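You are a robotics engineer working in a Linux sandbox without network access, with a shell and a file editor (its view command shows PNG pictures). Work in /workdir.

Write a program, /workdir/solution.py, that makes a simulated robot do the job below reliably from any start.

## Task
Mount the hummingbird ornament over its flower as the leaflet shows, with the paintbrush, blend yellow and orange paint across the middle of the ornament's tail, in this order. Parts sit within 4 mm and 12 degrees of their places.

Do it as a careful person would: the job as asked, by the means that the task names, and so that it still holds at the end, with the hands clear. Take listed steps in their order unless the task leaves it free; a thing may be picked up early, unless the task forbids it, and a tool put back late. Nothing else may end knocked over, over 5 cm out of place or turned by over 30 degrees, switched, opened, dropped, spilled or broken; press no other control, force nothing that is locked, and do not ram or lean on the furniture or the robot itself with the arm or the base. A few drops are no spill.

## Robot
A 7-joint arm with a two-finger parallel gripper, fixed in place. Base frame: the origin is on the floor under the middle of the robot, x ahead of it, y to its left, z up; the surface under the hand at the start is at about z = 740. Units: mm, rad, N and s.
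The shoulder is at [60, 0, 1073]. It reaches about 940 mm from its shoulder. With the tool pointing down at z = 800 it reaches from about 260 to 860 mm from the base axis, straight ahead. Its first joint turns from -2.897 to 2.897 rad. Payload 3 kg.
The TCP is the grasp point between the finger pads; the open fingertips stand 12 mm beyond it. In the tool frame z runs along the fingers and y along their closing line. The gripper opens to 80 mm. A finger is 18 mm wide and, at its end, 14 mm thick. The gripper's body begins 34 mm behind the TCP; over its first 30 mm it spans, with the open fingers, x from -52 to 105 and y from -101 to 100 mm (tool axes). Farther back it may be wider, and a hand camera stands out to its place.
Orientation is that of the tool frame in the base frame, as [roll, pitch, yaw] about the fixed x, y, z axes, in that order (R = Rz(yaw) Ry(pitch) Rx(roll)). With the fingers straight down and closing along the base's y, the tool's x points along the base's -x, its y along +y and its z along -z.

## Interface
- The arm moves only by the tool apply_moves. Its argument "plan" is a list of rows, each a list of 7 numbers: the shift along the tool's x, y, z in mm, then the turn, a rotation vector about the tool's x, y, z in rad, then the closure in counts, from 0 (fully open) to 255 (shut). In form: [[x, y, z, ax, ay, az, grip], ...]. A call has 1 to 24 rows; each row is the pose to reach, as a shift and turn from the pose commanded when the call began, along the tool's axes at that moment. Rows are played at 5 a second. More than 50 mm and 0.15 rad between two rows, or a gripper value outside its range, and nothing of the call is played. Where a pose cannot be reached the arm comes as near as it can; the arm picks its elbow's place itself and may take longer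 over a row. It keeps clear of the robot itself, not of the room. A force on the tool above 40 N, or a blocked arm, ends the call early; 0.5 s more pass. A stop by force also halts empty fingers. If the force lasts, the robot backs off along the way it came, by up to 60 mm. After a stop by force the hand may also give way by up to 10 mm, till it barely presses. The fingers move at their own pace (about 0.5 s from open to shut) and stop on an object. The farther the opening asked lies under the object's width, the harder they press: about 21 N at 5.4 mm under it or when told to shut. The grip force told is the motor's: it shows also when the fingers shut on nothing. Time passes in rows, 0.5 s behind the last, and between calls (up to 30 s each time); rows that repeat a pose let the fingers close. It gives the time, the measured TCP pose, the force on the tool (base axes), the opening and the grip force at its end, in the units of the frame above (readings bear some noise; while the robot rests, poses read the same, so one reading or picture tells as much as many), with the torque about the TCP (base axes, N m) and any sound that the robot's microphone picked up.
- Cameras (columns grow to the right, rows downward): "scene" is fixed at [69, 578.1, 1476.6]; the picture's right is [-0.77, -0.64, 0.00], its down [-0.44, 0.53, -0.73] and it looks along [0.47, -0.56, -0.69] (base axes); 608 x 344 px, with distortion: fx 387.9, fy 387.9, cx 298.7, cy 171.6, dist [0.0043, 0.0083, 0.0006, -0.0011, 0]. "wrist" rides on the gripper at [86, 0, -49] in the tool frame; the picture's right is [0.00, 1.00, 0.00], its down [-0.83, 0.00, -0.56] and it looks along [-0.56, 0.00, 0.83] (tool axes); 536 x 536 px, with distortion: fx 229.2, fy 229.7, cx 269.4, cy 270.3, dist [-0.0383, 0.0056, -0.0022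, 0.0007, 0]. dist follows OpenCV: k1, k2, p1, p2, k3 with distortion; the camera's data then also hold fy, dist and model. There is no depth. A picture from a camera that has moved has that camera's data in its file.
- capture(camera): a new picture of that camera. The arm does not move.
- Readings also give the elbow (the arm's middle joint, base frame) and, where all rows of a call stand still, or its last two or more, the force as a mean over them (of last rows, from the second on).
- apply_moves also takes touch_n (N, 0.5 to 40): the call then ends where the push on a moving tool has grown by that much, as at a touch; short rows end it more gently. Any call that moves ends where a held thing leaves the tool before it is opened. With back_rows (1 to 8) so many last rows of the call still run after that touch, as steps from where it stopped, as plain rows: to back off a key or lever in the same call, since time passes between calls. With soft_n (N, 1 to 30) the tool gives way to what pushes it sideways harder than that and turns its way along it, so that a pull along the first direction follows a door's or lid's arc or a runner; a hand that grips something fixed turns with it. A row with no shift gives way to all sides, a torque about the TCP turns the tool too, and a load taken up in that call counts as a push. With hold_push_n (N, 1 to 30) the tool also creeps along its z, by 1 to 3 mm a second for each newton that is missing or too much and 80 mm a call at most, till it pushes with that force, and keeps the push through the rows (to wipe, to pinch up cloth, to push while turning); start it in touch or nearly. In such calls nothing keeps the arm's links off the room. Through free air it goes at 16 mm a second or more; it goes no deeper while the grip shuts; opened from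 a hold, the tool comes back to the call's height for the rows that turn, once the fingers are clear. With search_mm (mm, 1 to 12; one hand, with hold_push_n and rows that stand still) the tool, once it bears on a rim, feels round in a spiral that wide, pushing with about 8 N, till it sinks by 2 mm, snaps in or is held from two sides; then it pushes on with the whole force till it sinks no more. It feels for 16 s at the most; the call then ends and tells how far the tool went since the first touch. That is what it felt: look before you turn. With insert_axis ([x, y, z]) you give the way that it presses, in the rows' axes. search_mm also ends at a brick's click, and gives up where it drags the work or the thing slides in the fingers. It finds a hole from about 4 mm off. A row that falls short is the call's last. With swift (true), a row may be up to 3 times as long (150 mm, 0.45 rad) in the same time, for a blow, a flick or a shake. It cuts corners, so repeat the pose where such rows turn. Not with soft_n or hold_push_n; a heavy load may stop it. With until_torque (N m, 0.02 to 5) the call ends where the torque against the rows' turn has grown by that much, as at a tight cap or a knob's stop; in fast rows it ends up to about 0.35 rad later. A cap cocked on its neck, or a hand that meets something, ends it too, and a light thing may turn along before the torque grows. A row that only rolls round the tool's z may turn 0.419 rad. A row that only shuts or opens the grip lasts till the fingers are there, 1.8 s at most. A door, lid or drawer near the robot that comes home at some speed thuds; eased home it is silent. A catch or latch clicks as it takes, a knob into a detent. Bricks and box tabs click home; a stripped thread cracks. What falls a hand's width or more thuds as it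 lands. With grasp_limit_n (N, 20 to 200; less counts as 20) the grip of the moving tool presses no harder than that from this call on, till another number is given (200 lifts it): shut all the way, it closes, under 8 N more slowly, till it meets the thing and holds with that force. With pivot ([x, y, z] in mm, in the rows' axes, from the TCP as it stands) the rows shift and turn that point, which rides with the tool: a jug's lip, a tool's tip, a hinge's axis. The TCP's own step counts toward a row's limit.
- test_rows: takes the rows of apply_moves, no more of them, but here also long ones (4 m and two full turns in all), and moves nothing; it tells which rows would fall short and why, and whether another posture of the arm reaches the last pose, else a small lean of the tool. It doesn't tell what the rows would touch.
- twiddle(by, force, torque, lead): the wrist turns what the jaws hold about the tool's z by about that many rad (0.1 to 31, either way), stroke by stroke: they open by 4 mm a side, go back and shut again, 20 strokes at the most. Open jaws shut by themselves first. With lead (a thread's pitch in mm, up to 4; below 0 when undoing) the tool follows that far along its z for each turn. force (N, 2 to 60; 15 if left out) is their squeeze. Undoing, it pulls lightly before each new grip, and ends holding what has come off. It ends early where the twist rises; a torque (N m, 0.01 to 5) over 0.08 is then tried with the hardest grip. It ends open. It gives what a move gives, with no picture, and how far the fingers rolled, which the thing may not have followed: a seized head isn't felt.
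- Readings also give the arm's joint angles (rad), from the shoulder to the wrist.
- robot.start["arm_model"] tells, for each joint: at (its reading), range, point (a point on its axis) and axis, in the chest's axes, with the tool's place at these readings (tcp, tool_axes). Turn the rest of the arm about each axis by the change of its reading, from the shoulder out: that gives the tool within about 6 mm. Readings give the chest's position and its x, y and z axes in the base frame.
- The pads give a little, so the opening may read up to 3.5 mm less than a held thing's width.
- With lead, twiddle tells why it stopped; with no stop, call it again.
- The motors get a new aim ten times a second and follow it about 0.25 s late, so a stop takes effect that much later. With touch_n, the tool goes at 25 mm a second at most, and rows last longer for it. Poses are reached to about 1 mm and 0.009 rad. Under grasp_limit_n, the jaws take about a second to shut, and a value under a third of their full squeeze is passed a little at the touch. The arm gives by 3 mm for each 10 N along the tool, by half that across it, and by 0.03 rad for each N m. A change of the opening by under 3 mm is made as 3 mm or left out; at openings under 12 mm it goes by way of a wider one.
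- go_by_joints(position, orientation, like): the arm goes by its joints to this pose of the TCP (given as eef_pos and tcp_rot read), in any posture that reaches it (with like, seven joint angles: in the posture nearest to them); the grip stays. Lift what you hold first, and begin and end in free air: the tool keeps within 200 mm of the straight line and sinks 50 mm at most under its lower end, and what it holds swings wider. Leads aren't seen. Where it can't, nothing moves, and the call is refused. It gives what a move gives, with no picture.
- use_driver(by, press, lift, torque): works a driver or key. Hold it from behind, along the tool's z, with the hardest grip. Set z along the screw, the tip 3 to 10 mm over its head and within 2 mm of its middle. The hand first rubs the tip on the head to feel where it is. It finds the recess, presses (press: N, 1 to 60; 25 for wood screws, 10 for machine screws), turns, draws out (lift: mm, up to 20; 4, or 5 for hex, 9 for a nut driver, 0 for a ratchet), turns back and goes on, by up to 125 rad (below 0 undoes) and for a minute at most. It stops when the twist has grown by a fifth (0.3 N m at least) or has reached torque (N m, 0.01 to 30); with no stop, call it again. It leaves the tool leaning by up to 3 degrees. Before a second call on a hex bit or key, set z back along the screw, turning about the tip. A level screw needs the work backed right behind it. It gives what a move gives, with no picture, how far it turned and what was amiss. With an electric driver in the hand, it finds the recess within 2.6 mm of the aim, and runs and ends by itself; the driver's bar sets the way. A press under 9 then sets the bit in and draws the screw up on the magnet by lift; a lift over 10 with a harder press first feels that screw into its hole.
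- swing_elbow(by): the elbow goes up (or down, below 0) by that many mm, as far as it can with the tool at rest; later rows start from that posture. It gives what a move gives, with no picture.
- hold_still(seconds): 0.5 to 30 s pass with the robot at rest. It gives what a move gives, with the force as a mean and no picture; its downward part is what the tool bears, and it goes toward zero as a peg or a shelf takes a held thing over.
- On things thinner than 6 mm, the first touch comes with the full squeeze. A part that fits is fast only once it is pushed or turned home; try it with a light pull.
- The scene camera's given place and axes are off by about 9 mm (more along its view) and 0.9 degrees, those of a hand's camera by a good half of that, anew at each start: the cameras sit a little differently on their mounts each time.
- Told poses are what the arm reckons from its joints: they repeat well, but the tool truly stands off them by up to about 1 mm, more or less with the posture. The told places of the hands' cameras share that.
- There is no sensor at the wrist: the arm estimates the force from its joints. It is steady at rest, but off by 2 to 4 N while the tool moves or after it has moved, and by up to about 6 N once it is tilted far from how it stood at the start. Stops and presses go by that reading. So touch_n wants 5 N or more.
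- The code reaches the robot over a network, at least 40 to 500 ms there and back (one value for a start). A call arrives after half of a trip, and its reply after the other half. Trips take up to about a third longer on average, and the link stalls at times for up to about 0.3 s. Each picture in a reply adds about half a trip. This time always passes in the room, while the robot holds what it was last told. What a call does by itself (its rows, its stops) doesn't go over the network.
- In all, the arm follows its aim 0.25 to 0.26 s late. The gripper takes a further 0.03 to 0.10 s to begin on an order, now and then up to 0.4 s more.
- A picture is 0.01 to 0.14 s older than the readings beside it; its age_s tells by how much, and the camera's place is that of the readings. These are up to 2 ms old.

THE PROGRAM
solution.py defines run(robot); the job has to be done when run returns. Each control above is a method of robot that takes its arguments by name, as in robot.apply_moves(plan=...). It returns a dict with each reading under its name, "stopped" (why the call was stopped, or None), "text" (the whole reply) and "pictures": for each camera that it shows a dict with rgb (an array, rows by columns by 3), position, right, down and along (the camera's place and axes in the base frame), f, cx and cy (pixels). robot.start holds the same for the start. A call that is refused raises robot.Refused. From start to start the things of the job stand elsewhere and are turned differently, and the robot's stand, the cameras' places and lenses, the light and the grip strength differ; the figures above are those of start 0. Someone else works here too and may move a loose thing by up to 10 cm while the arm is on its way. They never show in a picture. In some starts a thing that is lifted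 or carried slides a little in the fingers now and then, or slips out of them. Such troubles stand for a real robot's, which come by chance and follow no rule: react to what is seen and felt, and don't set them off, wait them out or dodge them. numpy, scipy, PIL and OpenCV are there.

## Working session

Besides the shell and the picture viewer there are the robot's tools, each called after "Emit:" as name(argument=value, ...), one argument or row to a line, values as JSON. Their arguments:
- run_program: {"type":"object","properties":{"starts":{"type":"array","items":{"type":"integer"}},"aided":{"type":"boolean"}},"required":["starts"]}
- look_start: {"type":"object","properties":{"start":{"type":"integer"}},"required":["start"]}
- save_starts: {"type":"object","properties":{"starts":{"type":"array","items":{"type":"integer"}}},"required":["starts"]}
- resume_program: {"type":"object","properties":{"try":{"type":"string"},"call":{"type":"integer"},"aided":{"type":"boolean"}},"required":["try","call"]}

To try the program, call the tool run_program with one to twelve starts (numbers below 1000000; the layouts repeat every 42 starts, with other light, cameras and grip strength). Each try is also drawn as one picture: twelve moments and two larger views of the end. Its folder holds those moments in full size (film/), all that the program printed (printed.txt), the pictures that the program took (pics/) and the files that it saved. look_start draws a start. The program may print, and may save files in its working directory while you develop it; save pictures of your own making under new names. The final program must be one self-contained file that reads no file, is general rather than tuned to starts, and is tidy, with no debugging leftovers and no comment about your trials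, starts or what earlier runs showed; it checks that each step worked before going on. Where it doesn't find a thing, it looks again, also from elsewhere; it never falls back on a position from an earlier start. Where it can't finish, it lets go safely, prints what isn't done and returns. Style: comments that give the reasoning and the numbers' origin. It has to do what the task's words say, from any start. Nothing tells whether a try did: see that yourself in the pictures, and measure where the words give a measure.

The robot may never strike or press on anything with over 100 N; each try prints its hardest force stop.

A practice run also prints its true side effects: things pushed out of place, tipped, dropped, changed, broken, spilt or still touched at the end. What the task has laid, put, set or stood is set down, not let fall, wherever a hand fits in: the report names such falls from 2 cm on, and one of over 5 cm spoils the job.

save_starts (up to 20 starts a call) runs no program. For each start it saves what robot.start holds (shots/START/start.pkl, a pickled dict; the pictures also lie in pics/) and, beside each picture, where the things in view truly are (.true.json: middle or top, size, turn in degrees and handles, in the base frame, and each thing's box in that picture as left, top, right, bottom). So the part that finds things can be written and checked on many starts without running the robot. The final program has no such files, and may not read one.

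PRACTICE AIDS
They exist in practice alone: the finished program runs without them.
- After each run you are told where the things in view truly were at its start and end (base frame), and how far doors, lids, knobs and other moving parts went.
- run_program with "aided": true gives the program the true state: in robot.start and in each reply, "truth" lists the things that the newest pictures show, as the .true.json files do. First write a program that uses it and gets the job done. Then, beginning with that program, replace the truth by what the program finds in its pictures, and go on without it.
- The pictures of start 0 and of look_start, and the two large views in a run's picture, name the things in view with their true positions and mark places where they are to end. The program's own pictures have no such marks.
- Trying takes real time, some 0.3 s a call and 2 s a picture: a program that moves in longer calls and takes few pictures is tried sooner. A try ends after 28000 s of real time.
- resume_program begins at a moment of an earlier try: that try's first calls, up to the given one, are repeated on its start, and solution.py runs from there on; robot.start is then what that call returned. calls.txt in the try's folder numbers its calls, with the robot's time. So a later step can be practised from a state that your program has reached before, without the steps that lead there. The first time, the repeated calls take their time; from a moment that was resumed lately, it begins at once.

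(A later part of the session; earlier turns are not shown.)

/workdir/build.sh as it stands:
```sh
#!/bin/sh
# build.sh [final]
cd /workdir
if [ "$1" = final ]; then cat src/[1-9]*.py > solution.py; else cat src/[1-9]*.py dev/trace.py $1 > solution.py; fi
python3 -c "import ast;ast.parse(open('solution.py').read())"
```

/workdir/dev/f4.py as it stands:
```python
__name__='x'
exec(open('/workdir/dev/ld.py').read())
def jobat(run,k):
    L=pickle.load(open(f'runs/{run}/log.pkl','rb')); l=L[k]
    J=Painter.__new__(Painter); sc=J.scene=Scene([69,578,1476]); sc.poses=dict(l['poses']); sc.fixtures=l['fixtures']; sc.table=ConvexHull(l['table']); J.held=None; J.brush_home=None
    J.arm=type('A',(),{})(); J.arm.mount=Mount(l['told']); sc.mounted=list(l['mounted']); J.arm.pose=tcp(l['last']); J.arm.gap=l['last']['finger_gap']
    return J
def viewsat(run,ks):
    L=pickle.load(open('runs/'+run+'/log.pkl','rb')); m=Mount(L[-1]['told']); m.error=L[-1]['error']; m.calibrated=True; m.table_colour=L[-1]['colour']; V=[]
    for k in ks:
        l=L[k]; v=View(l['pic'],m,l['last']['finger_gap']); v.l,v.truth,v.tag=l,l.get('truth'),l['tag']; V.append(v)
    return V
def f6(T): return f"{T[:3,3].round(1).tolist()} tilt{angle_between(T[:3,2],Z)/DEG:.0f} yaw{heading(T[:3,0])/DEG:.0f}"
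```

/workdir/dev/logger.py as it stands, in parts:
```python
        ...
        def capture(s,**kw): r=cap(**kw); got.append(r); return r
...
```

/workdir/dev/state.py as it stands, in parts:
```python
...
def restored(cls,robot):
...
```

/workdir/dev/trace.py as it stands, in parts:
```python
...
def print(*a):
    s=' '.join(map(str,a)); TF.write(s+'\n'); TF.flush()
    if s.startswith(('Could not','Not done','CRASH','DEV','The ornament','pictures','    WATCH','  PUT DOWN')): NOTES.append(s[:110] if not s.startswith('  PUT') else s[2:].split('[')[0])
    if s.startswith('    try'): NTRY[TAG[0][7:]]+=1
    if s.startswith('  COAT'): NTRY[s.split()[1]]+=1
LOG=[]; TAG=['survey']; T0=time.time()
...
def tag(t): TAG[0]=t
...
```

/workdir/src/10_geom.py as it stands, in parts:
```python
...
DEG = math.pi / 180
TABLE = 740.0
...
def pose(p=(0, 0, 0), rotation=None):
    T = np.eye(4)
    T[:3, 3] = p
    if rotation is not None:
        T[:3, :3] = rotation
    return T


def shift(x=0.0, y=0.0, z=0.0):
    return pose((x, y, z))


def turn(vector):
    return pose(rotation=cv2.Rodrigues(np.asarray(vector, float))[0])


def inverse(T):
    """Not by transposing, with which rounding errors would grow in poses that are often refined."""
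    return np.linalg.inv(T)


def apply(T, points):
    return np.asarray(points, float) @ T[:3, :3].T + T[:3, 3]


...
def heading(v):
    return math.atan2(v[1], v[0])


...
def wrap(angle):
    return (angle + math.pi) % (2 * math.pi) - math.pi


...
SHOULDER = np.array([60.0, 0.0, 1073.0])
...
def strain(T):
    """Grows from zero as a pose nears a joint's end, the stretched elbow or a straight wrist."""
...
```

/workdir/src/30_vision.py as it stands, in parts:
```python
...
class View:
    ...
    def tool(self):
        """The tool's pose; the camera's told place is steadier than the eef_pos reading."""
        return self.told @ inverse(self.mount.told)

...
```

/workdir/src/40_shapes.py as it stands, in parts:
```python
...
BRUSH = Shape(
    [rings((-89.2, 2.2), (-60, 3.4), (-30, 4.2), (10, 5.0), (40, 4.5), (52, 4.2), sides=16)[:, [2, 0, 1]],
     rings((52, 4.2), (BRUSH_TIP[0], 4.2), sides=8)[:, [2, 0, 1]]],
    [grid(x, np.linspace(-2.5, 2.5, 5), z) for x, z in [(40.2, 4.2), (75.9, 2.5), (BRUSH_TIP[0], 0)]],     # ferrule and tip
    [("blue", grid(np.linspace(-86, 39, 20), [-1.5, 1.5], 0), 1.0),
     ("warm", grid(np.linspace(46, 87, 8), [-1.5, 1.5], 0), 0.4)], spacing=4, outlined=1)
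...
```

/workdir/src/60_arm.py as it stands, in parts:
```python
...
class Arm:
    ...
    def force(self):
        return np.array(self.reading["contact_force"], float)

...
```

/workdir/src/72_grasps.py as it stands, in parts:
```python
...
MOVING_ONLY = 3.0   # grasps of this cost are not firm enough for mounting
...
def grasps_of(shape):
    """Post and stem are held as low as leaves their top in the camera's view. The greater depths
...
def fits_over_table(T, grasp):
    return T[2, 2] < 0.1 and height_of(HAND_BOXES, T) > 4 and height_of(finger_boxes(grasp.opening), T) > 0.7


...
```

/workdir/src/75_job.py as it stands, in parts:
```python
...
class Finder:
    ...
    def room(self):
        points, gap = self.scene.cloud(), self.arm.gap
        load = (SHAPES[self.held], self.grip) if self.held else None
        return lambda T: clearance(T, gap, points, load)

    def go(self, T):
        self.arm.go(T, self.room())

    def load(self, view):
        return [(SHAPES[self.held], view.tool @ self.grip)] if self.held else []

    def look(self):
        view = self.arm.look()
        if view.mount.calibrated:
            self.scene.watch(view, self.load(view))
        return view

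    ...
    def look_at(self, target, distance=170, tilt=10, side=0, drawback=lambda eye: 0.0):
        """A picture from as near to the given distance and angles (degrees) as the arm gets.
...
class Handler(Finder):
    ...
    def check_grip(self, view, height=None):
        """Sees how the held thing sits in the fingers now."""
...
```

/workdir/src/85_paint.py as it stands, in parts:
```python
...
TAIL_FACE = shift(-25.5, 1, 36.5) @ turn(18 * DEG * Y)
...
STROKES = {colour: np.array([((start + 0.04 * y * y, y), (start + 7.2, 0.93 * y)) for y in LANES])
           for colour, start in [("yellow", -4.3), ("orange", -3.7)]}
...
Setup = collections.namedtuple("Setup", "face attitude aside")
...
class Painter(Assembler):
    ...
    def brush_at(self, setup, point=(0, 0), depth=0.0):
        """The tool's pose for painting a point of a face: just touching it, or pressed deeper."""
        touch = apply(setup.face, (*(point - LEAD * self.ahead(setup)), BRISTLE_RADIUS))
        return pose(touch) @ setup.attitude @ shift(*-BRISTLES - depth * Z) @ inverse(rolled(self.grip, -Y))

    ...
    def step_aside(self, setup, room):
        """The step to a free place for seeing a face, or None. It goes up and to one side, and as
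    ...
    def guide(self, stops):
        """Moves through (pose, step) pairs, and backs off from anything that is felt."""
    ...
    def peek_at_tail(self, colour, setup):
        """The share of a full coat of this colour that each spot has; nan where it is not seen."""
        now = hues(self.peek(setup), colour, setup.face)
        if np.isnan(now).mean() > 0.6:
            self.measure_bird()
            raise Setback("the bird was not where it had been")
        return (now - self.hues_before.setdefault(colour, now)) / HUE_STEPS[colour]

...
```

Emit:
resume_program(
  try="028_start164",
  call=204,
  aided=true,
)

```text
start 164: the program ran to its end; ended at 491 s after 85 calls; force stops 0; side effects: none; picture: runs/029_start164/film.png
truly, at the start (base frame, mm): slate plinth middle [456.0, 335.0, 750.0], turned -151.0 degrees; oak post middle [441.0, 620.0, 789.0], turned -40.0 degrees; flower stem middle [479.0, 587.0, 778.0], turned -40.0 degrees; clay leaf middle [388.0, 490.0, 746.0], turned -169.0 degrees; clay leaf middle [260.0, 551.0, 746.0], turned -113.0 degrees; clay flower middle [551.0, 238.0, 755.0], turned 55.0 degrees; hummingbird ornament middle [395.0, 743.0, 758.0], turned 9.0 degrees; paintbrush middle [719.0, 279.0, 754.0], turned 74.0 degrees; brush rest middle [743.0, 205.0, 750.0], turned 45.0 degrees; paint dish middle [672.0, 312.0, 745.0], turned 41.0 degrees
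truly, at the end (base frame, mm): slate plinth middle [456.0, 335.0, 750.0], turned -151.0 degrees; oak post middle [489.0, 347.0, 789.0], turned -61.0 degrees; clay leaf middle [406.0, 317.0, 766.0], turned -151.0 degrees; clay leaf middle [414.0, 346.0, 778.0], turned 119.0 degrees; clay flower middle [423.0, 330.0, 815.0], turned 119.0 degrees; hummingbird ornament middle [483.0, 342.0, 849.0], turned -151.0 degrees; paintbrush middle [541.0, 384.0, 931.0], turned -142.0 degrees; paint dish middle [671.0, 314.0, 745.0], turned 41.0 degrees; leaflet middle [707.0, 595.0, 873.0], turned -39.0 degrees; brush rest middle [743.0, 205.0, 750.0], turned 45.0 degrees; drying block middle [422.0, 636.0, 749.0], turned -40.0 degrees

 180 0: up [0, 0, 0] t0 y0 br26 | d0 [0, -1, 0] t1 y0 br25 | d1.5 [-1, 0, 0] t2 y-1 br24 | d3.6 [-1, 0, 0] t1 y-1 br22 | s0.5 [1, 0, 0] t1 y-1 br21 | s1 [4, -1, 0] t1 y-1 br20 | back [-1, 0, 0] t0 y-1 br19 | up [-1, 0, 0] t0 y-1 br20 | 
 180 1: up [-1, 0, 0] t0 y-1 br20 | d4.0 [-1, 0, 0] t0 y-1 br20 | s0.5 [-1, 0, 0] t0 y-1 br20 | s1 [-1, 0, 0] t0 y-1 br20 | back [-1, 0, 0] t0 y-1 br20 | up [-1, 0, 0] t0 y-1 br20 | 
 180 2: up [-1, 0, 0] t0 y-1 br20 | d4.5 [-1, 0, 0] t0 y-1 br19 | s0.5 [-1, 0, 0] t0 y-1 br19 | s1 [-1, 0, 0] t0 y-1 br20 | back [-1, 0, 0] t0 y-1 br20 | up [-1, 0, 0] t0 y-1 br19 | 
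 0 0: up [-1, 0, 0] t0 y-1 br40 | d0 [-1, 0, 0] t1 y-1 br40 | d1.5 [-1, 0, 0] t1 y-1 br40 | d3.6 [-1, 0, 1] t2 y-1 br39 | s0.5 [-5, -1, 0] t2 y-2 br39 | s1 [-4, 0, 1] t2 y-2 br39 | up [0, -1, 0] t0 y-2 br39 | 
 0 1: up [0, -1, 0] t0 y-2 br39 | d4.0 [-3, -1, 1] t3 y-1 br39 | s0.5 [-5, 1, 1] t3 y-1 br39 | s1 [-6, 0, 1] t3 y-1 br39 | up [0, -1, 0] t0 y-1 br39 | 
 0 2: up [0, -1, 0] t0 y-1 br39 | d4.5 [-1, 0, 1] t3 y-1 br38 | s0.5 [-5, -1, 0] t2 y-1 br39 | s1 [-5, -1, 1] t2 y-1 br39 | up [0, -1, 0] t0 y-1 br39 | pictures 3 real 528 robot 490.8 {} FINAL flow 3.6 t3 orna 0.0 t0 l2 2.5 t8
```

```bash
cd /workdir && cat > dev/f7.py <<'E'
exec(open('/workdir/dev/f4.py').read())
S=pickle.load(open(sorted(glob.glob('shots/*/start.pkl'))[0],'rb'))
print([j['range'] for j in S['arm_model']['joints']] if 'joints' in S['arm_model'] else S['arm_model'])
J=Painter.__new__(Painter)
G={}
for g in grasps_of(BRUSH):
    if g.cost<MOVING_ONLY and abs(g.tool[1,2])<0.01:
        lean=round(math.asin(g.tool[0,2])/DEG); G.setdefault(lean,g)
        if g.cost<G[lean].cost: G[lean]=g
print({k:(g.tool[:3,3].round(1).tolist(),round(g.cost,2)) for k,g in G.items()})
for r in (400,500,600,700,780):
    for lean in (10,20,30):
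        J.grip=inverse(G[lean].tool); s=''
        for h in range(-180,180,15):
            face=shift(60+r,0,850)@turn(h*DEG*Z)@turn(18*DEG*Y); best=(99,0,0)
            for yaw,pitch in itertools.product((0,-10,10,-20,20),(40,44,48,56)):
                st=strain(J.brush_at(Setup(face,turn((h+yaw)*DEG*Z)@turn(pitch*DEG*Y),None)))
                best=min(best,(st+abs(yaw)/40,yaw,pitch))
            s+=f"{best[0]:4.1f} " if best[0]<10 else '  -  '
        print(r,lean,s)
print('      ',' '.join(f'{h:4d}' for h in range(-180,180,15)))
# layouts
for d in sorted(glob.glob('shots/*'),key=lambda d:int(d.split('/')[1]))[:42]:
    t={x['name']:x for f in glob.glob(d+'/pics/*.true.json') for x in (lambda j: j if isinstance(j,list) else j.get('things',j))(json.load(open(f)))}
    if 'slate plinth' in t:
        p=t['slate plinth']; c=np.array(p['centre'])+apply(turn(p['yaw']*DEG*Z),(-60,5,0))-SHOULDER
        print(d.split('/')[1],(round(np.hypot(*c[:2])),round(wrap(p['yaw']*DEG-heading(c))/DEG)),end='; ')
E
python3 dev/f7.py
```

```text
{'at': [-0.00087, -0.37577, -0.43459, 2.45812, -0.18099, 1.03428, -0.31486], 'range': [[-2.86234, 2.86234], [-1.72788, 1.72788], [-2.86234, 2.86234], [0.10472, 3.03687], [-2.86234, 2.86234], [-0.57596, 3.12414], [-3.64774, 2.07694]], 'point': [[60.0, 0.0, 0.0], [60.0, 0.0, 0.0], [-55.9, 0.1, 294.0], [13.6, -34.7, 321.4], [362.2, -164.0, 194.9], [362.2, -164.0, 194.9], [445.9, -191.3, 87.9]], 'axis': [[0.0, 0.0, 1.0], [0.0009, 1.0, 0.0], [-0.3669, 0.0003, 0.9303], [0.3924, 0.9067, 0.1545], [0.8171, -0.2666, -0.5112], [0.31, 0.9507, -0.0002], [-0.0001, -0.0002, -1.0]], 'slides': [False, False, False, False, False, False, False], 'tcp': [445.9, -191.3, -12.1], 'tool_axes': [[-1.0, 0.0003, 0.0001], [0.0003, 1.0, -0.0002], [-0.0001, -0.0002, -1.0]]}
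{0: ([10.0, 0.0, 3.0], np.float64(0.44)), 10: ([9.5, 0.0, 3.0], np.float64(0.27)), 20: ([9.0, 0.0, 2.8], np.float64(0.1)), 30: ([8.5, 0.0, 2.6], np.float64(0.17))}
400 10  2.4  1.0  0.7  0.4  0.2  0.1  0.0  0.0  0.0  0.0  0.0  0.0  0.0  0.0  0.3  0.7  1.2   -    -   1.8  1.5  1.3  1.6   -  
400 20   -   1.5  0.9  0.6  0.3  0.1  0.0  0.0  0.0  0.0  0.0  0.0  0.0  0.1  0.4  0.8  1.4  1.5  0.8  0.5  0.3  0.7  1.1  1.6 
400 30  0.5  0.5  0.4  0.3  0.2  0.1  0.1  0.0  0.0  0.0  0.0  0.0  0.0  0.1  0.5  0.9  1.3  0.7  0.3  0.2  0.2  0.3  0.4  0.5 
500 10  1.9  0.9  0.5  0.2  0.1  0.0  0.0  0.0  0.0  0.0  0.0  0.0  0.0  0.1  0.4  0.8  1.4   -    -   1.0  0.6  0.5  0.9  1.4 
500 20   -   1.1  0.7  0.3  0.0  0.0  0.0  0.0  0.0  0.0  0.0  0.0  0.0  0.1  0.5  0.9   -   1.1  0.5  0.2  0.1  0.3  0.7  1.1 
500 30  0.2  0.1  0.1  0.0  0.0  0.0  0.0  0.0  0.0  0.0  0.0  0.0  0.0  0.1  0.5  1.0  1.1  0.5  0.1  0.0  0.0  0.0  0.1  0.1 
600 10   -   0.9  0.5  0.1  0.0  0.0  0.0  0.0  0.0  0.0  0.0  0.0  0.0  0.1  0.5  1.0   -    -   0.9  0.5  0.1  0.2  0.6  1.0 
600 20  0.6  0.5  0.3  0.1  0.0  0.0  0.0  0.0  0.0  0.0  0.0  0.0  0.0  0.1  0.5  1.0   -   0.8  0.4  0.0  0.0  0.1  0.3  0.5 
600 30  0.0  0.0  0.0  0.0  0.0  0.0  0.0  0.0  0.0  0.0  0.0  0.0  0.0  0.2  0.5  1.1  0.9  0.4  0.0  0.0  0.0  0.0  0.0  0.0 
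700 10  1.1  0.6  0.3  0.0  0.0  0.0  0.0  0.0  0.0  0.0  0.0  0.0  0.0  0.2  0.6  1.2   -   1.1  0.5  0.2  0.0  0.0  0.3  0.6 
700 20  0.1  0.0  0.0  0.0  0.0  0.0  0.0  0.0  0.0  0.0  0.0  0.0  0.0  0.2  0.6  1.3  1.4  0.6  0.3  0.0  0.0  0.0  0.0  0.0 
700 30  0.0  0.0  0.0  0.0  0.0  0.0  0.0  0.0  0.0  0.0  0.0  0.0  0.0  0.2  0.6  1.3  0.8  0.3  0.0  0.0  0.0  0.0  0.0  0.0 
780 10  0.2  0.1  0.0  0.0  0.0  0.0  0.0  0.0  0.4  1.0   -    -    -    -    -    -   1.3  0.6  0.3  0.0  0.0  0.0  0.0  0.1 
780 20  0.0  0.0  0.0  0.0  0.0  0.0  0.0  0.0  0.0  0.0  0.1  0.2  0.2  0.4  0.8   -   1.0  0.5  0.1  0.0  0.0  0.0  0.0  0.0 
780 30  0.0  0.0  0.0  0.0  0.0  0.0  0.0  0.0  0.0  0.0  0.0  0.0  0.0  0.3  0.6   -   0.7  0.3  0.0  0.0  0.0  0.0  0.0  0.0 
       -180 -165 -150 -135 -120 -105  -90  -75  -60  -45  -30  -15    0   15   30   45   60   75   90  105  120  135  150  165
0 (572, -99); 1 (504, -75); 2 (455, -9); 3 (544, 99); 4 (494, -142); 5 (561, -109); 6 (527, 24); 7 (584, 80); 8 (478, 162); 9 (420, 71); 10 (459, -23); 11 (742, -173); 12 (632, -104); 13 (411, 36); 14 (538, 125); 15 (493, 159); 16 (619, 70); 17 (424, 159); 18 (426, -70); 19 (575, -120); 20 (656, 176); 21 (611, 35); 22 (588, 110); 23 (358, 43); 24 (713, 29); 25 (472, 167); 26 (583, -106); 27 (662, 56); 28 (400, -112); 29 (557, -22); 30 (542, -21); 31 (502, -4); 32 (656, 95); 33 (594, -30); 34 (527, -24); 35 (587, -110); 36 (406, 83); 37 (436, 104); 38 (577, 170); 39 (604, -135); 40 (574, 12); 41 (569, 179); 
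```

```bash
cd /workdir && cat > dev/f7.py <<'E'
exec(open('/workdir/dev/f4.py').read())
J=Painter.__new__(Painter)
G={}
for g in grasps_of(BRUSH):
    if g.cost<MOVING_ONLY and abs(g.tool[1,2])<0.01 and fits_over_table(shift(z=TABLE+5)@g.tool,g):
        lean=round(math.asin(g.tool[0,2])/DEG); G.setdefault(lean,g)
        if g.cost<G[lean].cost: G[lean]=g
print({k:(g.tool[:3,3].round(1).tolist(),round(g.cost,2)) for k,g in G.items()})
H=[*range(40,101,5),*range(160,201,10)]
for r in (400,500,600,700):
    for lean in (0,10,20):
        if lean not in G: continue
        J.grip=inverse(G[lean].tool); s=''
        for h in H:
            face=shift(60+r,0,850)@turn(h*DEG*Z)@turn(18*DEG*Y); best=(99,0,0)
            for yaw,pitch in itertools.product(range(-40,41,5),(40,44,48,56)):
                st=strain(J.brush_at(Setup(face,turn((h+yaw)*DEG*Z)@turn(pitch*DEG*Y),None)))
                if st<10: best=min(best,(abs(yaw),yaw,pitch))
            s+=f"{best[1]:4d} " if best[0]<99 else '  -  '
        print(r,f'{lean:2d}',s)
print('      ',' '.join(f'{h:4d}' for h in H))
for d in sorted(glob.glob('shots/*'),key=lambda d:int(d.split('/')[1]))[:42]:
    t={x['name']:x for f in glob.glob(d+'/pics/*.true.json') for x in (lambda j: j if isinstance(j,list) else j.get('things',j))(json.load(open(f)))}
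    print(d.split('/')[1],t.get('paintbrush',{}).get('centre',[0,0,740])[2]-740,end='; ')
E
python3 dev/f7.py
```

```text
{0: ([10.0, 0.0, 8.0], np.float64(0.64)), 10: ([8.3, 0.0, 9.8], np.float64(0.73)), 20: ([6.2, 0.0, 10.3], np.float64(0.92))}
400  0    0    0    0    0   -5  -10  -15  -20  -25  -30  -35  -40   -    40   30   20   10    0 
400 10    0    0   -5  -10  -15  -20  -25  -30  -35   35   30   25   20  -15  -25   20   10    0 
400 20    0   -5  -10  -15  -20  -25   25   20   15   10    5    0    0  -15  -25   30   20   10 
500  0    0   -5  -10  -15  -20  -25  -30  -35  -40   -    -    -    -    40   30   20   10    0 
500 10    0   -5  -10  -15  -20  -25  -30  -35   30   25   20   15   10  -10  -20   20   10    0 
500 20   -5  -10  -15  -20  -25   25   20   15   10    5    0    0    0    0  -10  -20   10    0 
600  0  -10  -15  -20  -25  -30  -35  -40   -    -    40   35   30   25  -10  -20   20   10    0 
600 10  -10  -15  -20  -25  -30  -35   30   25   20   15   10    5    0   -5  -15  -25   15    5 
600 20  -10  -15  -20  -25   25   20   15   10    5    0    0    0    0    0    0    0    0    0 
700  0  -15  -20  -25  -30  -35  -40   35   30   25   20   15   10    5   -5  -15   20   10    0 
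700 10  -15  -20  -25  -30   30   25   20   15   10    5    0    0    0    0    0  -10    0    0 
700 20  -15  -20  -25   25   20   15   10    5    0    0    0    0    0    0    0    0    0    0 
         40   45   50   55   60   65   70   75   80   85   90   95  100  160  170  180  190  200
0 13.0; 1 14.0; 2 13.0; 3 5.0; 4 5.0; 5 14.0; 6 13.0; 7 5.0; 8 5.0; 9 5.0; 10 13.0; 11 13.0; 12 13.0; 13 5.0; 14 13.0; 15 5.0; 16 13.0; 17 5.0; 18 5.0; 19 5.0; 20 5.0; 21 5.0; 22 5.0; 23 5.0; 24 11.0; 25 5.0; 26 5.0; 27 5.0; 28 6.0; 29 13.0; 30 8.0; 31 5.0; 32 12.0; 33 5.0; 34 5.0; 35 5.0; 36 5.0; 37 12.0; 38 14.0; 39 13.0; 40 5.0; 41 9.0; 
```

```bash
cd /workdir && cat > dev/x3.py <<'E'

def _run(robot):
    job=restored(Job,robot); job.grasp=job.grasp._replace(opening=19); P=job.scene.poses['plinth']; B0=[None]
    def rep(txt):
        r=robot.r.capture(camera='wrist'); t={x['name']:x for x in r['truth']}; b=t['hummingbird ornament']
        if B0[0] is None: B0[0]=b
        d=(np.array(b['centre'])-B0[0]['centre'])@P[:3,:3]
        builtins.print(f"{txt} {d.round().astype(int).tolist()} t{b['tilt']} y{b['yaw']-B0[0]['yaw']:.0f} br{t['paintbrush']['tilt']} F{job.arm.force[2]}",end=' | ')
    face=job.scene.poses['bird']@TAIL_FACE
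    setup=Setup(face,turn((heading(face[:3,0])+180*DEG)*Z)@turn(36*DEG*Y),None)
    job.guide([(shift(z=30)@job.arm.pose,5)]); job.go(shift(z=40)@job.brush_at(setup)); job.check_grip(job.arm.look())
    setup=setup._replace(aside=job.step_aside(setup,job.room())); tag('paint'); job.peek_at_tail('yellow',setup); rep('up')
    for k,ends in enumerate(STROKES['yellow']):
        end,start=ends; depth=2.5+0.25*k
        at=lambda p,d: pose(-d*face[:3,2])@job.brush_at(setup,p)
        builtins.print('\n',k,end=': ')
        job.guide([(at(start,-8),5),(at(start,depth),1.5),(at(start,depth),1)])
        if k<3: rep('d')
        job.guide([(at(end,depth+0.25),1.5),(at(end,depth+0.25),1)]); rep('s')
        job.guide([(at(end,-8),3)])
    job.peek_at_tail('yellow',setup); rep('up')
    job.guide([(shift(z=30)@job.arm.pose,5)]); job.look_at(apply(job.scene.poses['bird'],(-24,0,36))+20*Z,150,15,0); print('TAILPIC',len(LOG)-1)
E
./build.sh "dev/state.py dev/x3.py"
```

```text
(no output)
```

Emit:
resume_program(
  try="028_start164",
  call=204,
  aided=true,
)

```text
start 164: the program ran to its end; ended at 477 s after 45 calls; force stops 0; side effects: none; picture: runs/030_start164/film.png
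truly, at the start (base frame, mm): slate plinth middle [456.0, 335.0, 750.0], turned -151.0 degrees; oak post middle [441.0, 620.0, 789.0], turned -40.0 degrees; flower stem middle [479.0, 587.0, 778.0], turned -40.0 degrees; clay leaf middle [388.0, 490.0, 746.0], turned -169.0 degrees; clay leaf middle [260.0, 551.0, 746.0], turned -113.0 degrees; clay flower middle [551.0, 238.0, 755.0], turned 55.0 degrees; hummingbird ornament middle [395.0, 743.0, 758.0], turned 9.0 degrees; paintbrush middle [719.0, 279.0, 754.0], turned 74.0 degrees; brush rest middle [743.0, 205.0, 750.0], turned 45.0 degrees; paint dish middle [672.0, 312.0, 745.0], turned 41.0 degrees
truly, at the end (base frame, mm): slate plinth middle [456.0, 335.0, 750.0], turned -151.0 degrees; oak post middle [489.0, 347.0, 789.0], turned -61.0 degrees; clay leaf middle [406.0, 317.0, 766.0], turned -151.0 degrees; clay leaf middle [414.0, 346.0, 778.0], turned 119.0 degrees; clay flower middle [423.0, 330.0, 815.0], turned 119.0 degrees; hummingbird ornament middle [483.0, 342.0, 849.0], turned -151.0 degrees; paintbrush middle [541.0, 383.0, 931.0], turned -142.0 degrees; paint dish middle [671.0, 314.0, 745.0], turned 41.0 degrees; leaflet middle [707.0, 595.0, 873.0], turned -39.0 degrees; brush rest middle [743.0, 205.0, 750.0], turned 45.0 degrees; drying block middle [422.0, 636.0, 749.0], turned -40.0 degrees
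up [0, 0, 0] t0 y0 br36 F3.1 | 
 0: d [-4, 0, 1] t3 y-1 br34 F4.7 | s [-6, 0, 1] t4 y-1 br34 F3.5 | 
 1: d [-2, 0, 1] t3 y-1 br33 F4.7 | s [-4, 0, 0] t2 y-1 br33 F3.5 | 
 2: d [-1, 0, 1] t3 y-1 br33 F2.4 | s [-4, 0, 0] t2 y-1 br32 F3.4 | 
 3: s [-4, 0, 0] t2 y-1 br32 F1.5 | 
 4: s [-4, 0, 1] t2 y-1 br32 F2.9 | 
 5: s [-4, 0, 0] t1 y-1 br32 F3.6 | 
 6: s [-3, -1, 0] t1 y-1 br32 F2.8 | up [0, -1, 0] t0 y-1 br32 F1.6 | pictures 4 real 109 robot 476.4 {} FINAL flow 3.6 t3 orna 0.0 t0 l2 2.5 t8
```

```bash
cd /workdir; ls; wc -l src/*; ls runs | tail -20; cat build.sh
```

```text
build.sh
dev
pics
runs
shots
solution.py
src
src_bak27
src_bak28
start0
   175 src/10_geom.py
   111 src/20_room.py
   253 src/30_vision.py
   188 src/40_shapes.py
    51 src/45_stances.py
   217 src/50_colour.py
   155 src/55_held.py
    85 src/60_arm.py
   136 src/70_scene.py
   146 src/72_grasps.py
   359 src/75_job.py
   255 src/80_mount.py
   218 src/85_paint.py
    76 src/90_run.py
  2425 total
025_start66
025_start73
027_start56
027_start66
027_start73
027_start74
027_start75
027_start78
027_start82
027_start95
028_start127
028_start130
028_start133
028_start164
028_start165
028_start66
028_start75
028_start95
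029_start164
030_start164
#!/bin/sh
# build.sh [final]
cd /workdir
if [ "$1" = final ]; then cat src/[1-9]*.py > solution.py; else cat src/[1-9]*.py dev/trace.py $1 > solution.py; fi
python3 -c "import ast;ast.parse(open('solution.py').read())"
```

```bash
cd /workdir; cat src/85_paint.py
```

```text
# ---------------------------------------------------------------------------------------------
# Painting. A stroke takes 1 to 2 N, less than the arm can feel. But at that force the brush
# pivots between the pads, so it is pressed past the surface by more than any error, square to
# its length: its tip then stays put, and cannot press any harder.
# ---------------------------------------------------------------------------------------------

# A face has z as its normal. That of the tail lies in its middle, with x towards the body.
TAIL_FACE = shift(-25.5, 1, 36.5) @ turn(18 * DEG * Y)
DISH_FLOOR = 2.4
BRISTLES, BRISTLE_RADIUS = BRUSH_TIP - 4.7 * X, 3.5     # they touch things like a ball of this size
LEAD = 2.8      # their point lays the paint this far ahead of where they touch
HANDLE = Shape([rings((-89.2, 4), (60, 4), sides=8)[:, [2, 0, 1]]])
PRESS = 3.6     # up to 2.5 mm are taken up by the give of pads and bird; the rest covers the errors
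# The tail is a fan 21 mm wide whose middle third is 9 mm long; paint spreads 1.5 mm round a
# stroke, with a soft edge of 2 mm more. The strokes lie side by side and follow the feathers,
# since strokes from side to side would twist the bird on its peg. The outer feathers are shorter.
# Yellow leads at the tip's end and orange at the body's, and in between the two are mixed.
LANES = (0, -3, 3, -6, 6, -8.5, 8.5)
STROKES = {colour: np.array([((start + 0.04 * y * y, y), (start + 7.2, 0.93 * y)) for y in LANES])
           for colour, start in [("yellow", -4.3), ("orange", -3.7)]}
# The hue, (green - blue) / (red - blue), is the same in glare and shade. The bare tail has about
# 0.47. A coat of yellow raises it, and one of orange on the yellow lowers it, by so much.
HUE_STEPS = {"yellow": 0.2, "orange": -0.15}

# attitude: the brush's. aside: the hand's step from touching the face to seeing it past the brush.
Setup = collections.namedtuple("Setup", "face attitude aside")


def hues(view, colour, face):
    """The hues at eight spots along each of a colour's strokes, [spot, lane], a little in from
    the tail's edge. Bare or painted, the tail is warm in colour; spots that are not give nan."""
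    starts, ends = np.swapaxes(STROKES[colour] * (0.9, 0.88), 0, 1)
    pixels = view.project(apply(face, np.linspace(starts, ends, 8) @ [X, Y]))
    red, green, blue = np.moveaxis(sample(view.image, pixels), -1, 0)
    return np.where(sample(colour_map(view, "warm"), pixels) > 0.5, (green - blue) / np.maximum(red - blue, 10), np.nan)


class Painter(Assembler):
    def __init__(self, robot):
        super().__init__(robot)
        self.brush_home = None
        self.painted = []
        self.hues_before = {}

    def brush_at(self, setup, point=(0, 0), depth=0.0):
        """The tool's pose for painting a point of a face: just touching it, or pressed deeper."""
        touch = apply(setup.face, (*(point - LEAD * self.ahead(setup)), BRISTLE_RADIUS))
        return pose(touch) @ setup.attitude @ shift(*-BRISTLES - depth * Z) @ inverse(rolled(self.grip, -Y))

    @staticmethod
    def ahead(setup):
        """The way along the face that the brush points."""
        return unit((setup.attitude[:3, 0] @ setup.face[:3, :3])[:2])

    def step_aside(self, setup, room):
        """The step to a free place for seeing a face, or None. It goes up and to one side, and as
        far forward as keeps the face off the picture's edge, which is 50 degrees from its middle."""
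        T, forward, options = self.brush_at(setup), unit(setup.attitude[:3, 0] * (1, 1, 0)), []
        for far, high, side in itertools.product((0, 8, 16), (18, 26), (15, -15)):
            step = far * forward + high * Z + side * T[:3, 1]
            off = angle_between(apply(inverse(pose(step) @ T @ self.arm.mount.told), setup.face[:3, 3]), Z)
            least = min(map(room, line(shift(z=18) @ T, pose(step) @ T, 8)))
            if least > 6:
                options.append((max(off / DEG, 38) + (far + high) / 8 - min(least, 15) / 4, step))
        return min(options, key=lambda option: option[0], default=(0, None))[1]

    def hover_over(self, face):
        """Takes the brush to above a face and returns the setup: best along the face's x, where
        no feather lies under the ferrule, and slanted to it by about 35 degrees."""
        points, present, options = self.scene.cloud(), posture(self.arm.pose), []
        for yaw, pitch in itertools.product(YAWS, (25, 32, 40, 48, 56)):
            setup = Setup(face, yaw @ turn(pitch * DEG * Y), None)
            T, slant = self.brush_at(setup), angle_between(setup.attitude[:3, 0], face[:3, 2]) - 90 * DEG
            if slant > 22 * DEG and strain(T) < 10:
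                way = 0.0 if present is None else np.abs(posture(T)[0] - present[0]).max()
                options.append((2 * strain(T) + 3 * abs(slant - 35 * DEG) + 1.5 * abs(self.ahead(setup)[1]) + 0.1 * way, setup, T))
        room = self.room()
        for _, setup, T in sorted(options, key=lambda option: option[0]):
            # The strokes reach 8 mm to either side.
            if (all(clearance(T @ shift(y=y), self.arm.gap, points, (HANDLE, self.grip)) > 4 for y in (0, -8, 8))
                    and all(room(shift(z=z) @ T) > 8 for z in (18, 29))):
                aside = self.step_aside(setup, room)
                if aside is not None and find_route(self.arm.pose, shift(z=40) @ T, room):
                    self.go(shift(z=40) @ T)
                    return setup._replace(aside=aside)
        raise Regrip("the brush cannot get there as it is held")

    def guide(self, stops):
        """Moves through (pose, step) pairs, and backs off from anything that is felt."""
        way, last = [], self.arm.pose
        for T, step in stops:
            way, last = way + line(last, T, step), T
        if not self.arm.play(way, touch_n=10):
            self.arm.slide(shift(z=20) @ self.arm.pose, 4)
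            raise Setback("the brush met something")

    def peek(self, setup):
        """A picture of a face from aside, which also tells how the brush now sits in the fingers."""
        T = self.brush_at(setup)
        self.guide([(shift(z=18) @ T, 5), (pose(setup.aside) @ T, 5)])
        view = self.look()
        self.check_grip(view)
        return view

    def stroke(self, setup, ends, depth, gain=0.0):
        """One stroke between two points of a face, going deeper by the gain. The brush is drawn,
        since pushed it would jam. It rests a row at both ends, as the arm cuts corners."""
        start, end = sorted(ends, key=lambda point: -point @ self.ahead(setup))
        self.guide([(self.brush_at(setup, point, down), step) for point, down, step in [
            (start, -8, 5), (start, depth, 1.5), (start, depth, 1),
            (end, depth + gain, 1.5), (end, depth + gain, 1), (end, -8, 3)]])

    def dip(self, colour):
        """Draws the brush through the middle of a puddle, till its bristles show that colour."""
        setup = self.hover_over(self.scene.poses["dish"] @ shift(*PAINTS[colour], DISH_FLOOR))
        around = grid(range(-18, 19, 2), range(-18, 19, 2), 1)
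        seen = Evidence([self.look_aside(self.peek(setup))]).at(colour, apply(setup.face, around))
        if seen.sum() < 30:     # of some 80 points that a puddle covers
            self.find("dish")
            raise Setback(f"the {colour} paint was not where it had been")
        middle, ahead = np.average(around, 0, seen)[:2], self.ahead(setup)
        for depth in (2.5, 4, 6):
            self.stroke(setup, [middle + 3 * ahead, middle], depth)
            view = self.peek(setup)
            bristles = apply(view.tool @ self.grip, grid(range(79, 87), [-0.7, 0, 0.7], 1))
            if sample(colour_map(view, colour), view.project(bristles)).mean() > 0.4:
                return
        raise Setback(f"the brush does not take up the {colour} paint")

    def measure_bird(self):
        """The bird may sit some degrees askew, which moves its tail; so it is seen from two sides."""
        self.confirm_all()
        views = [self.look_at(apply(self.seat_pose("bird"), (-15, 0, 36)), 130, *angles) for angles in [(10, 0), (45, 90)]]
        T, support = self.sight("bird", views, self.seat_pose("bird"), (1, 1, 1.5, 0.04, 0.04, 0.12),
                                np.diag([2.5, 2.5, 0, 0, 0, 0.1])[[0, 1, 5]])
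        if support < 0.5:
            raise Setback("the bird could not be measured")
        self.scene.poses["bird"] = T

    def peek_at_tail(self, colour, setup):
        """The share of a full coat of this colour that each spot has; nan where it is not seen."""
        now = hues(self.peek(setup), colour, setup.face)
        if np.isnan(now).mean() > 0.6:
            self.measure_bird()
            raise Setback("the bird was not where it had been")
        return (now - self.hues_before.setdefault(colour, now)) / HUE_STEPS[colour]

    def lay_coat(self, colour, repeat):
        """Strokes the lanes that are not seen to be covered, and returns how many stay thin. With
        each repeat they go deeper, longer and, as the tail falls away to its sides, farther out."""
        self.dip(colour)
        setup = self.hover_over(self.scene.poses["bird"] @ TAIL_FACE)
        wanting = np.sum(self.peek_at_tail(colour, setup) >= 0.5, axis=0) < 6
        gain = 0.45 + 0.35 * repeat     # the brush stays pivoted, so it only bears while going deeper
        for k, ends in enumerate(STROKES[colour][wanting] * (1 + 0.15 * repeat, 1 + 0.08 * repeat)):
            self.stroke(setup, ends, PRESS + gain * k, gain)
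        return np.sum(np.sum(self.peek_at_tail(colour, setup) < 0.5, axis=0) > 2)

    def paint(self, colour):
        if self.held is None:
            self.measure_bird()
            self.find("dish")
            self.fetch("brush", self.painting_use)
        try:
            # A lane that stays thin after a repeat is one seen over the tail's edge.
            covered = any(self.lay_coat(colour, repeat) <= repeat for repeat in range(3))
        except Regrip:
            self.lay_aside(self.painting_use)
            raise
        if not covered:
            self.measure_bird()
            raise Setback(f"the {colour} paint does not cover the tail")
        self.painted.append(colour)

    def painting_use(self, grasp):
        """Best is a grasp that also serves to put the brush back."""
        return math.inf if grasp.cost >= MOVING_ONLY else min(self.returning_use(grasp), 4.0)

    def returning_use(self, grasp):
        return 0.0 if self.brush_home is None else self.brush_place(grasp)[0]

    def brush_place(self, grasp):
        """The cost of putting the brush back with a grasp, and the pose for it: its own place or,
        if the ornament now keeps the hand from that, one well within 5 cm and 30 degrees of it."""
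        points, best = self.scene.cloud("brush"), (math.inf, None)
        for (x, y, yaw), z in itertools.product([(0, 0, 0), (0, -8, 0), (0, 8, 0), (0, -20, 0), (0, 20, 0), (-20, 0, 0),
                                                 (20, 0, 0), (0, 0, -15), (0, 0, 15)], (0, 6)):
            cost, T = math.hypot(x, y, yaw) / 8 + z / 5, shift(z=z) @ self.brush_home @ shift(x, y) @ turn(yaw * DEG * Z)
            if cost < best[0]:
                best = min(best, (cost + pose_cost(T @ grasp.tool, grasp, points, 0.5), T), key=lambda option: option[0])
        return best

    def take(self, name, grasp):
        T = self.scene.poses[name]
        super().take(name, grasp)
        if name == "brush" and self.brush_home is None:
            self.brush_home = T

    def mount(self, name):
        if self.held == "brush":
            self.put_brush_back()
        super().mount(name)

    def put_brush_back(self):
        if self.held is None:
            self.fetch("brush", self.returning_use)
        cost, T = self.brush_place(self.present_grasp())
        if cost == math.inf:
            self.lay_aside(self.returning_use)
            raise Setback("the brush cannot be put back as it is held")
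        self.put_down(T)
        self.find("brush")
        distance, angle = difference(self.scene.poses["brush"], self.brush_home)
        if distance > 42 or angle > 25 * DEG:
            raise Setback("the brush has rolled away from its place")
        self.brush_home = None
```

```bash
cd /workdir; cat dev/x3.py; python3 dev/q3.py 030_start164 2; tail -20 runs/030_start164/trace.txt
```

```text
def _run(robot):
    job=restored(Job,robot); job.grasp=job.grasp._replace(opening=19); P=job.scene.poses['plinth']; B0=[None]
    def rep(txt):
        r=robot.r.capture(camera='wrist'); t={x['name']:x for x in r['truth']}; b=t['hummingbird ornament']
        if B0[0] is None: B0[0]=b
        d=(np.array(b['centre'])-B0[0]['centre'])@P[:3,:3]
        builtins.print(f"{txt} {d.round().astype(int).tolist()} t{b['tilt']} y{b['yaw']-B0[0]['yaw']:.0f} br{t['paintbrush']['tilt']} F{job.arm.force[2]}",end=' | ')
    face=job.scene.poses['bird']@TAIL_FACE
    setup=Setup(face,turn((heading(face[:3,0])+180*DEG)*Z)@turn(36*DEG*Y),None)
    job.guide([(shift(z=30)@job.arm.pose,5)]); job.go(shift(z=40)@job.brush_at(setup)); job.check_grip(job.arm.look())
    setup=setup._replace(aside=job.step_aside(setup,job.room())); tag('paint'); job.peek_at_tail('yellow',setup); rep('up')
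    for k,ends in enumerate(STROKES['yellow']):
        end,start=ends; depth=2.5+0.25*k
        at=lambda p,d: pose(-d*face[:3,2])@job.brush_at(setup,p)
        builtins.print('\n',k,end=': ')
        job.guide([(at(start,-8),5),(at(start,depth),1.5),(at(start,depth),1)])
        if k<3: rep('d')
        job.guide([(at(end,depth+0.25),1.5),(at(end,depth+0.25),1)]); rep('s')
        job.guide([(at(end,-8),3)])
    job.peek_at_tail('yellow',setup); rep('up')
    job.guide([(shift(z=30)@job.arm.pose,5)]); job.look_at(apply(job.scene.poses['bird'],(-24,0,36))+20*Z,150,15,0); print('TAILPIC',len(LOG)-1)
t164 1 hue [47, 43, 44, 45, 46, 43, 42] Y [12, 12, 13, 13, 11, 13, 14] O [70, 80, 80, 80, 70, 83, 90]
t164 2 hue [72, 71, 70, 72, 72, 66, 59] Y [44, 52, 31, 53, 52, 29, 25] O [68, 69, 66, 70, 68, 70, 81]
t164 3 hue [60, 61, 59, 56, 60, 62, 60] Y [54, 50, 56, 23, 56, 18, 51] O [96, 93, 98, 84, 96, 68, 94]
    grip p0 q0.97 [0.3, -0.4] -0.5 truth d[0.1, 1.4, 0.0] yaw29.0 tilt37 z[887.0, 1003.0] 
    grip p1 q0.99 [0.1, -0.2] -0.2 truth d[0.7, 0.5, 0.8] yaw29.0 tilt36 z[864.0, 978.0] 
    tints p1 [0.0, 0.0, 0.0, 0.0, 0.0, 0.0, 0.0] nan 0
    grip p2 q0.98 [-0.5, -0.0] 4.3 truth d[0.9, 1.0, 0.2] yaw29.0 tilt32 z[869.0, 972.0] 
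    tints p2 [1.2, 1.4, 1.2, 1.3, 1.3, 1.2, 0.9] nan 0
TAILPIC 3
pictures 4 real 109 robot 476.4
```

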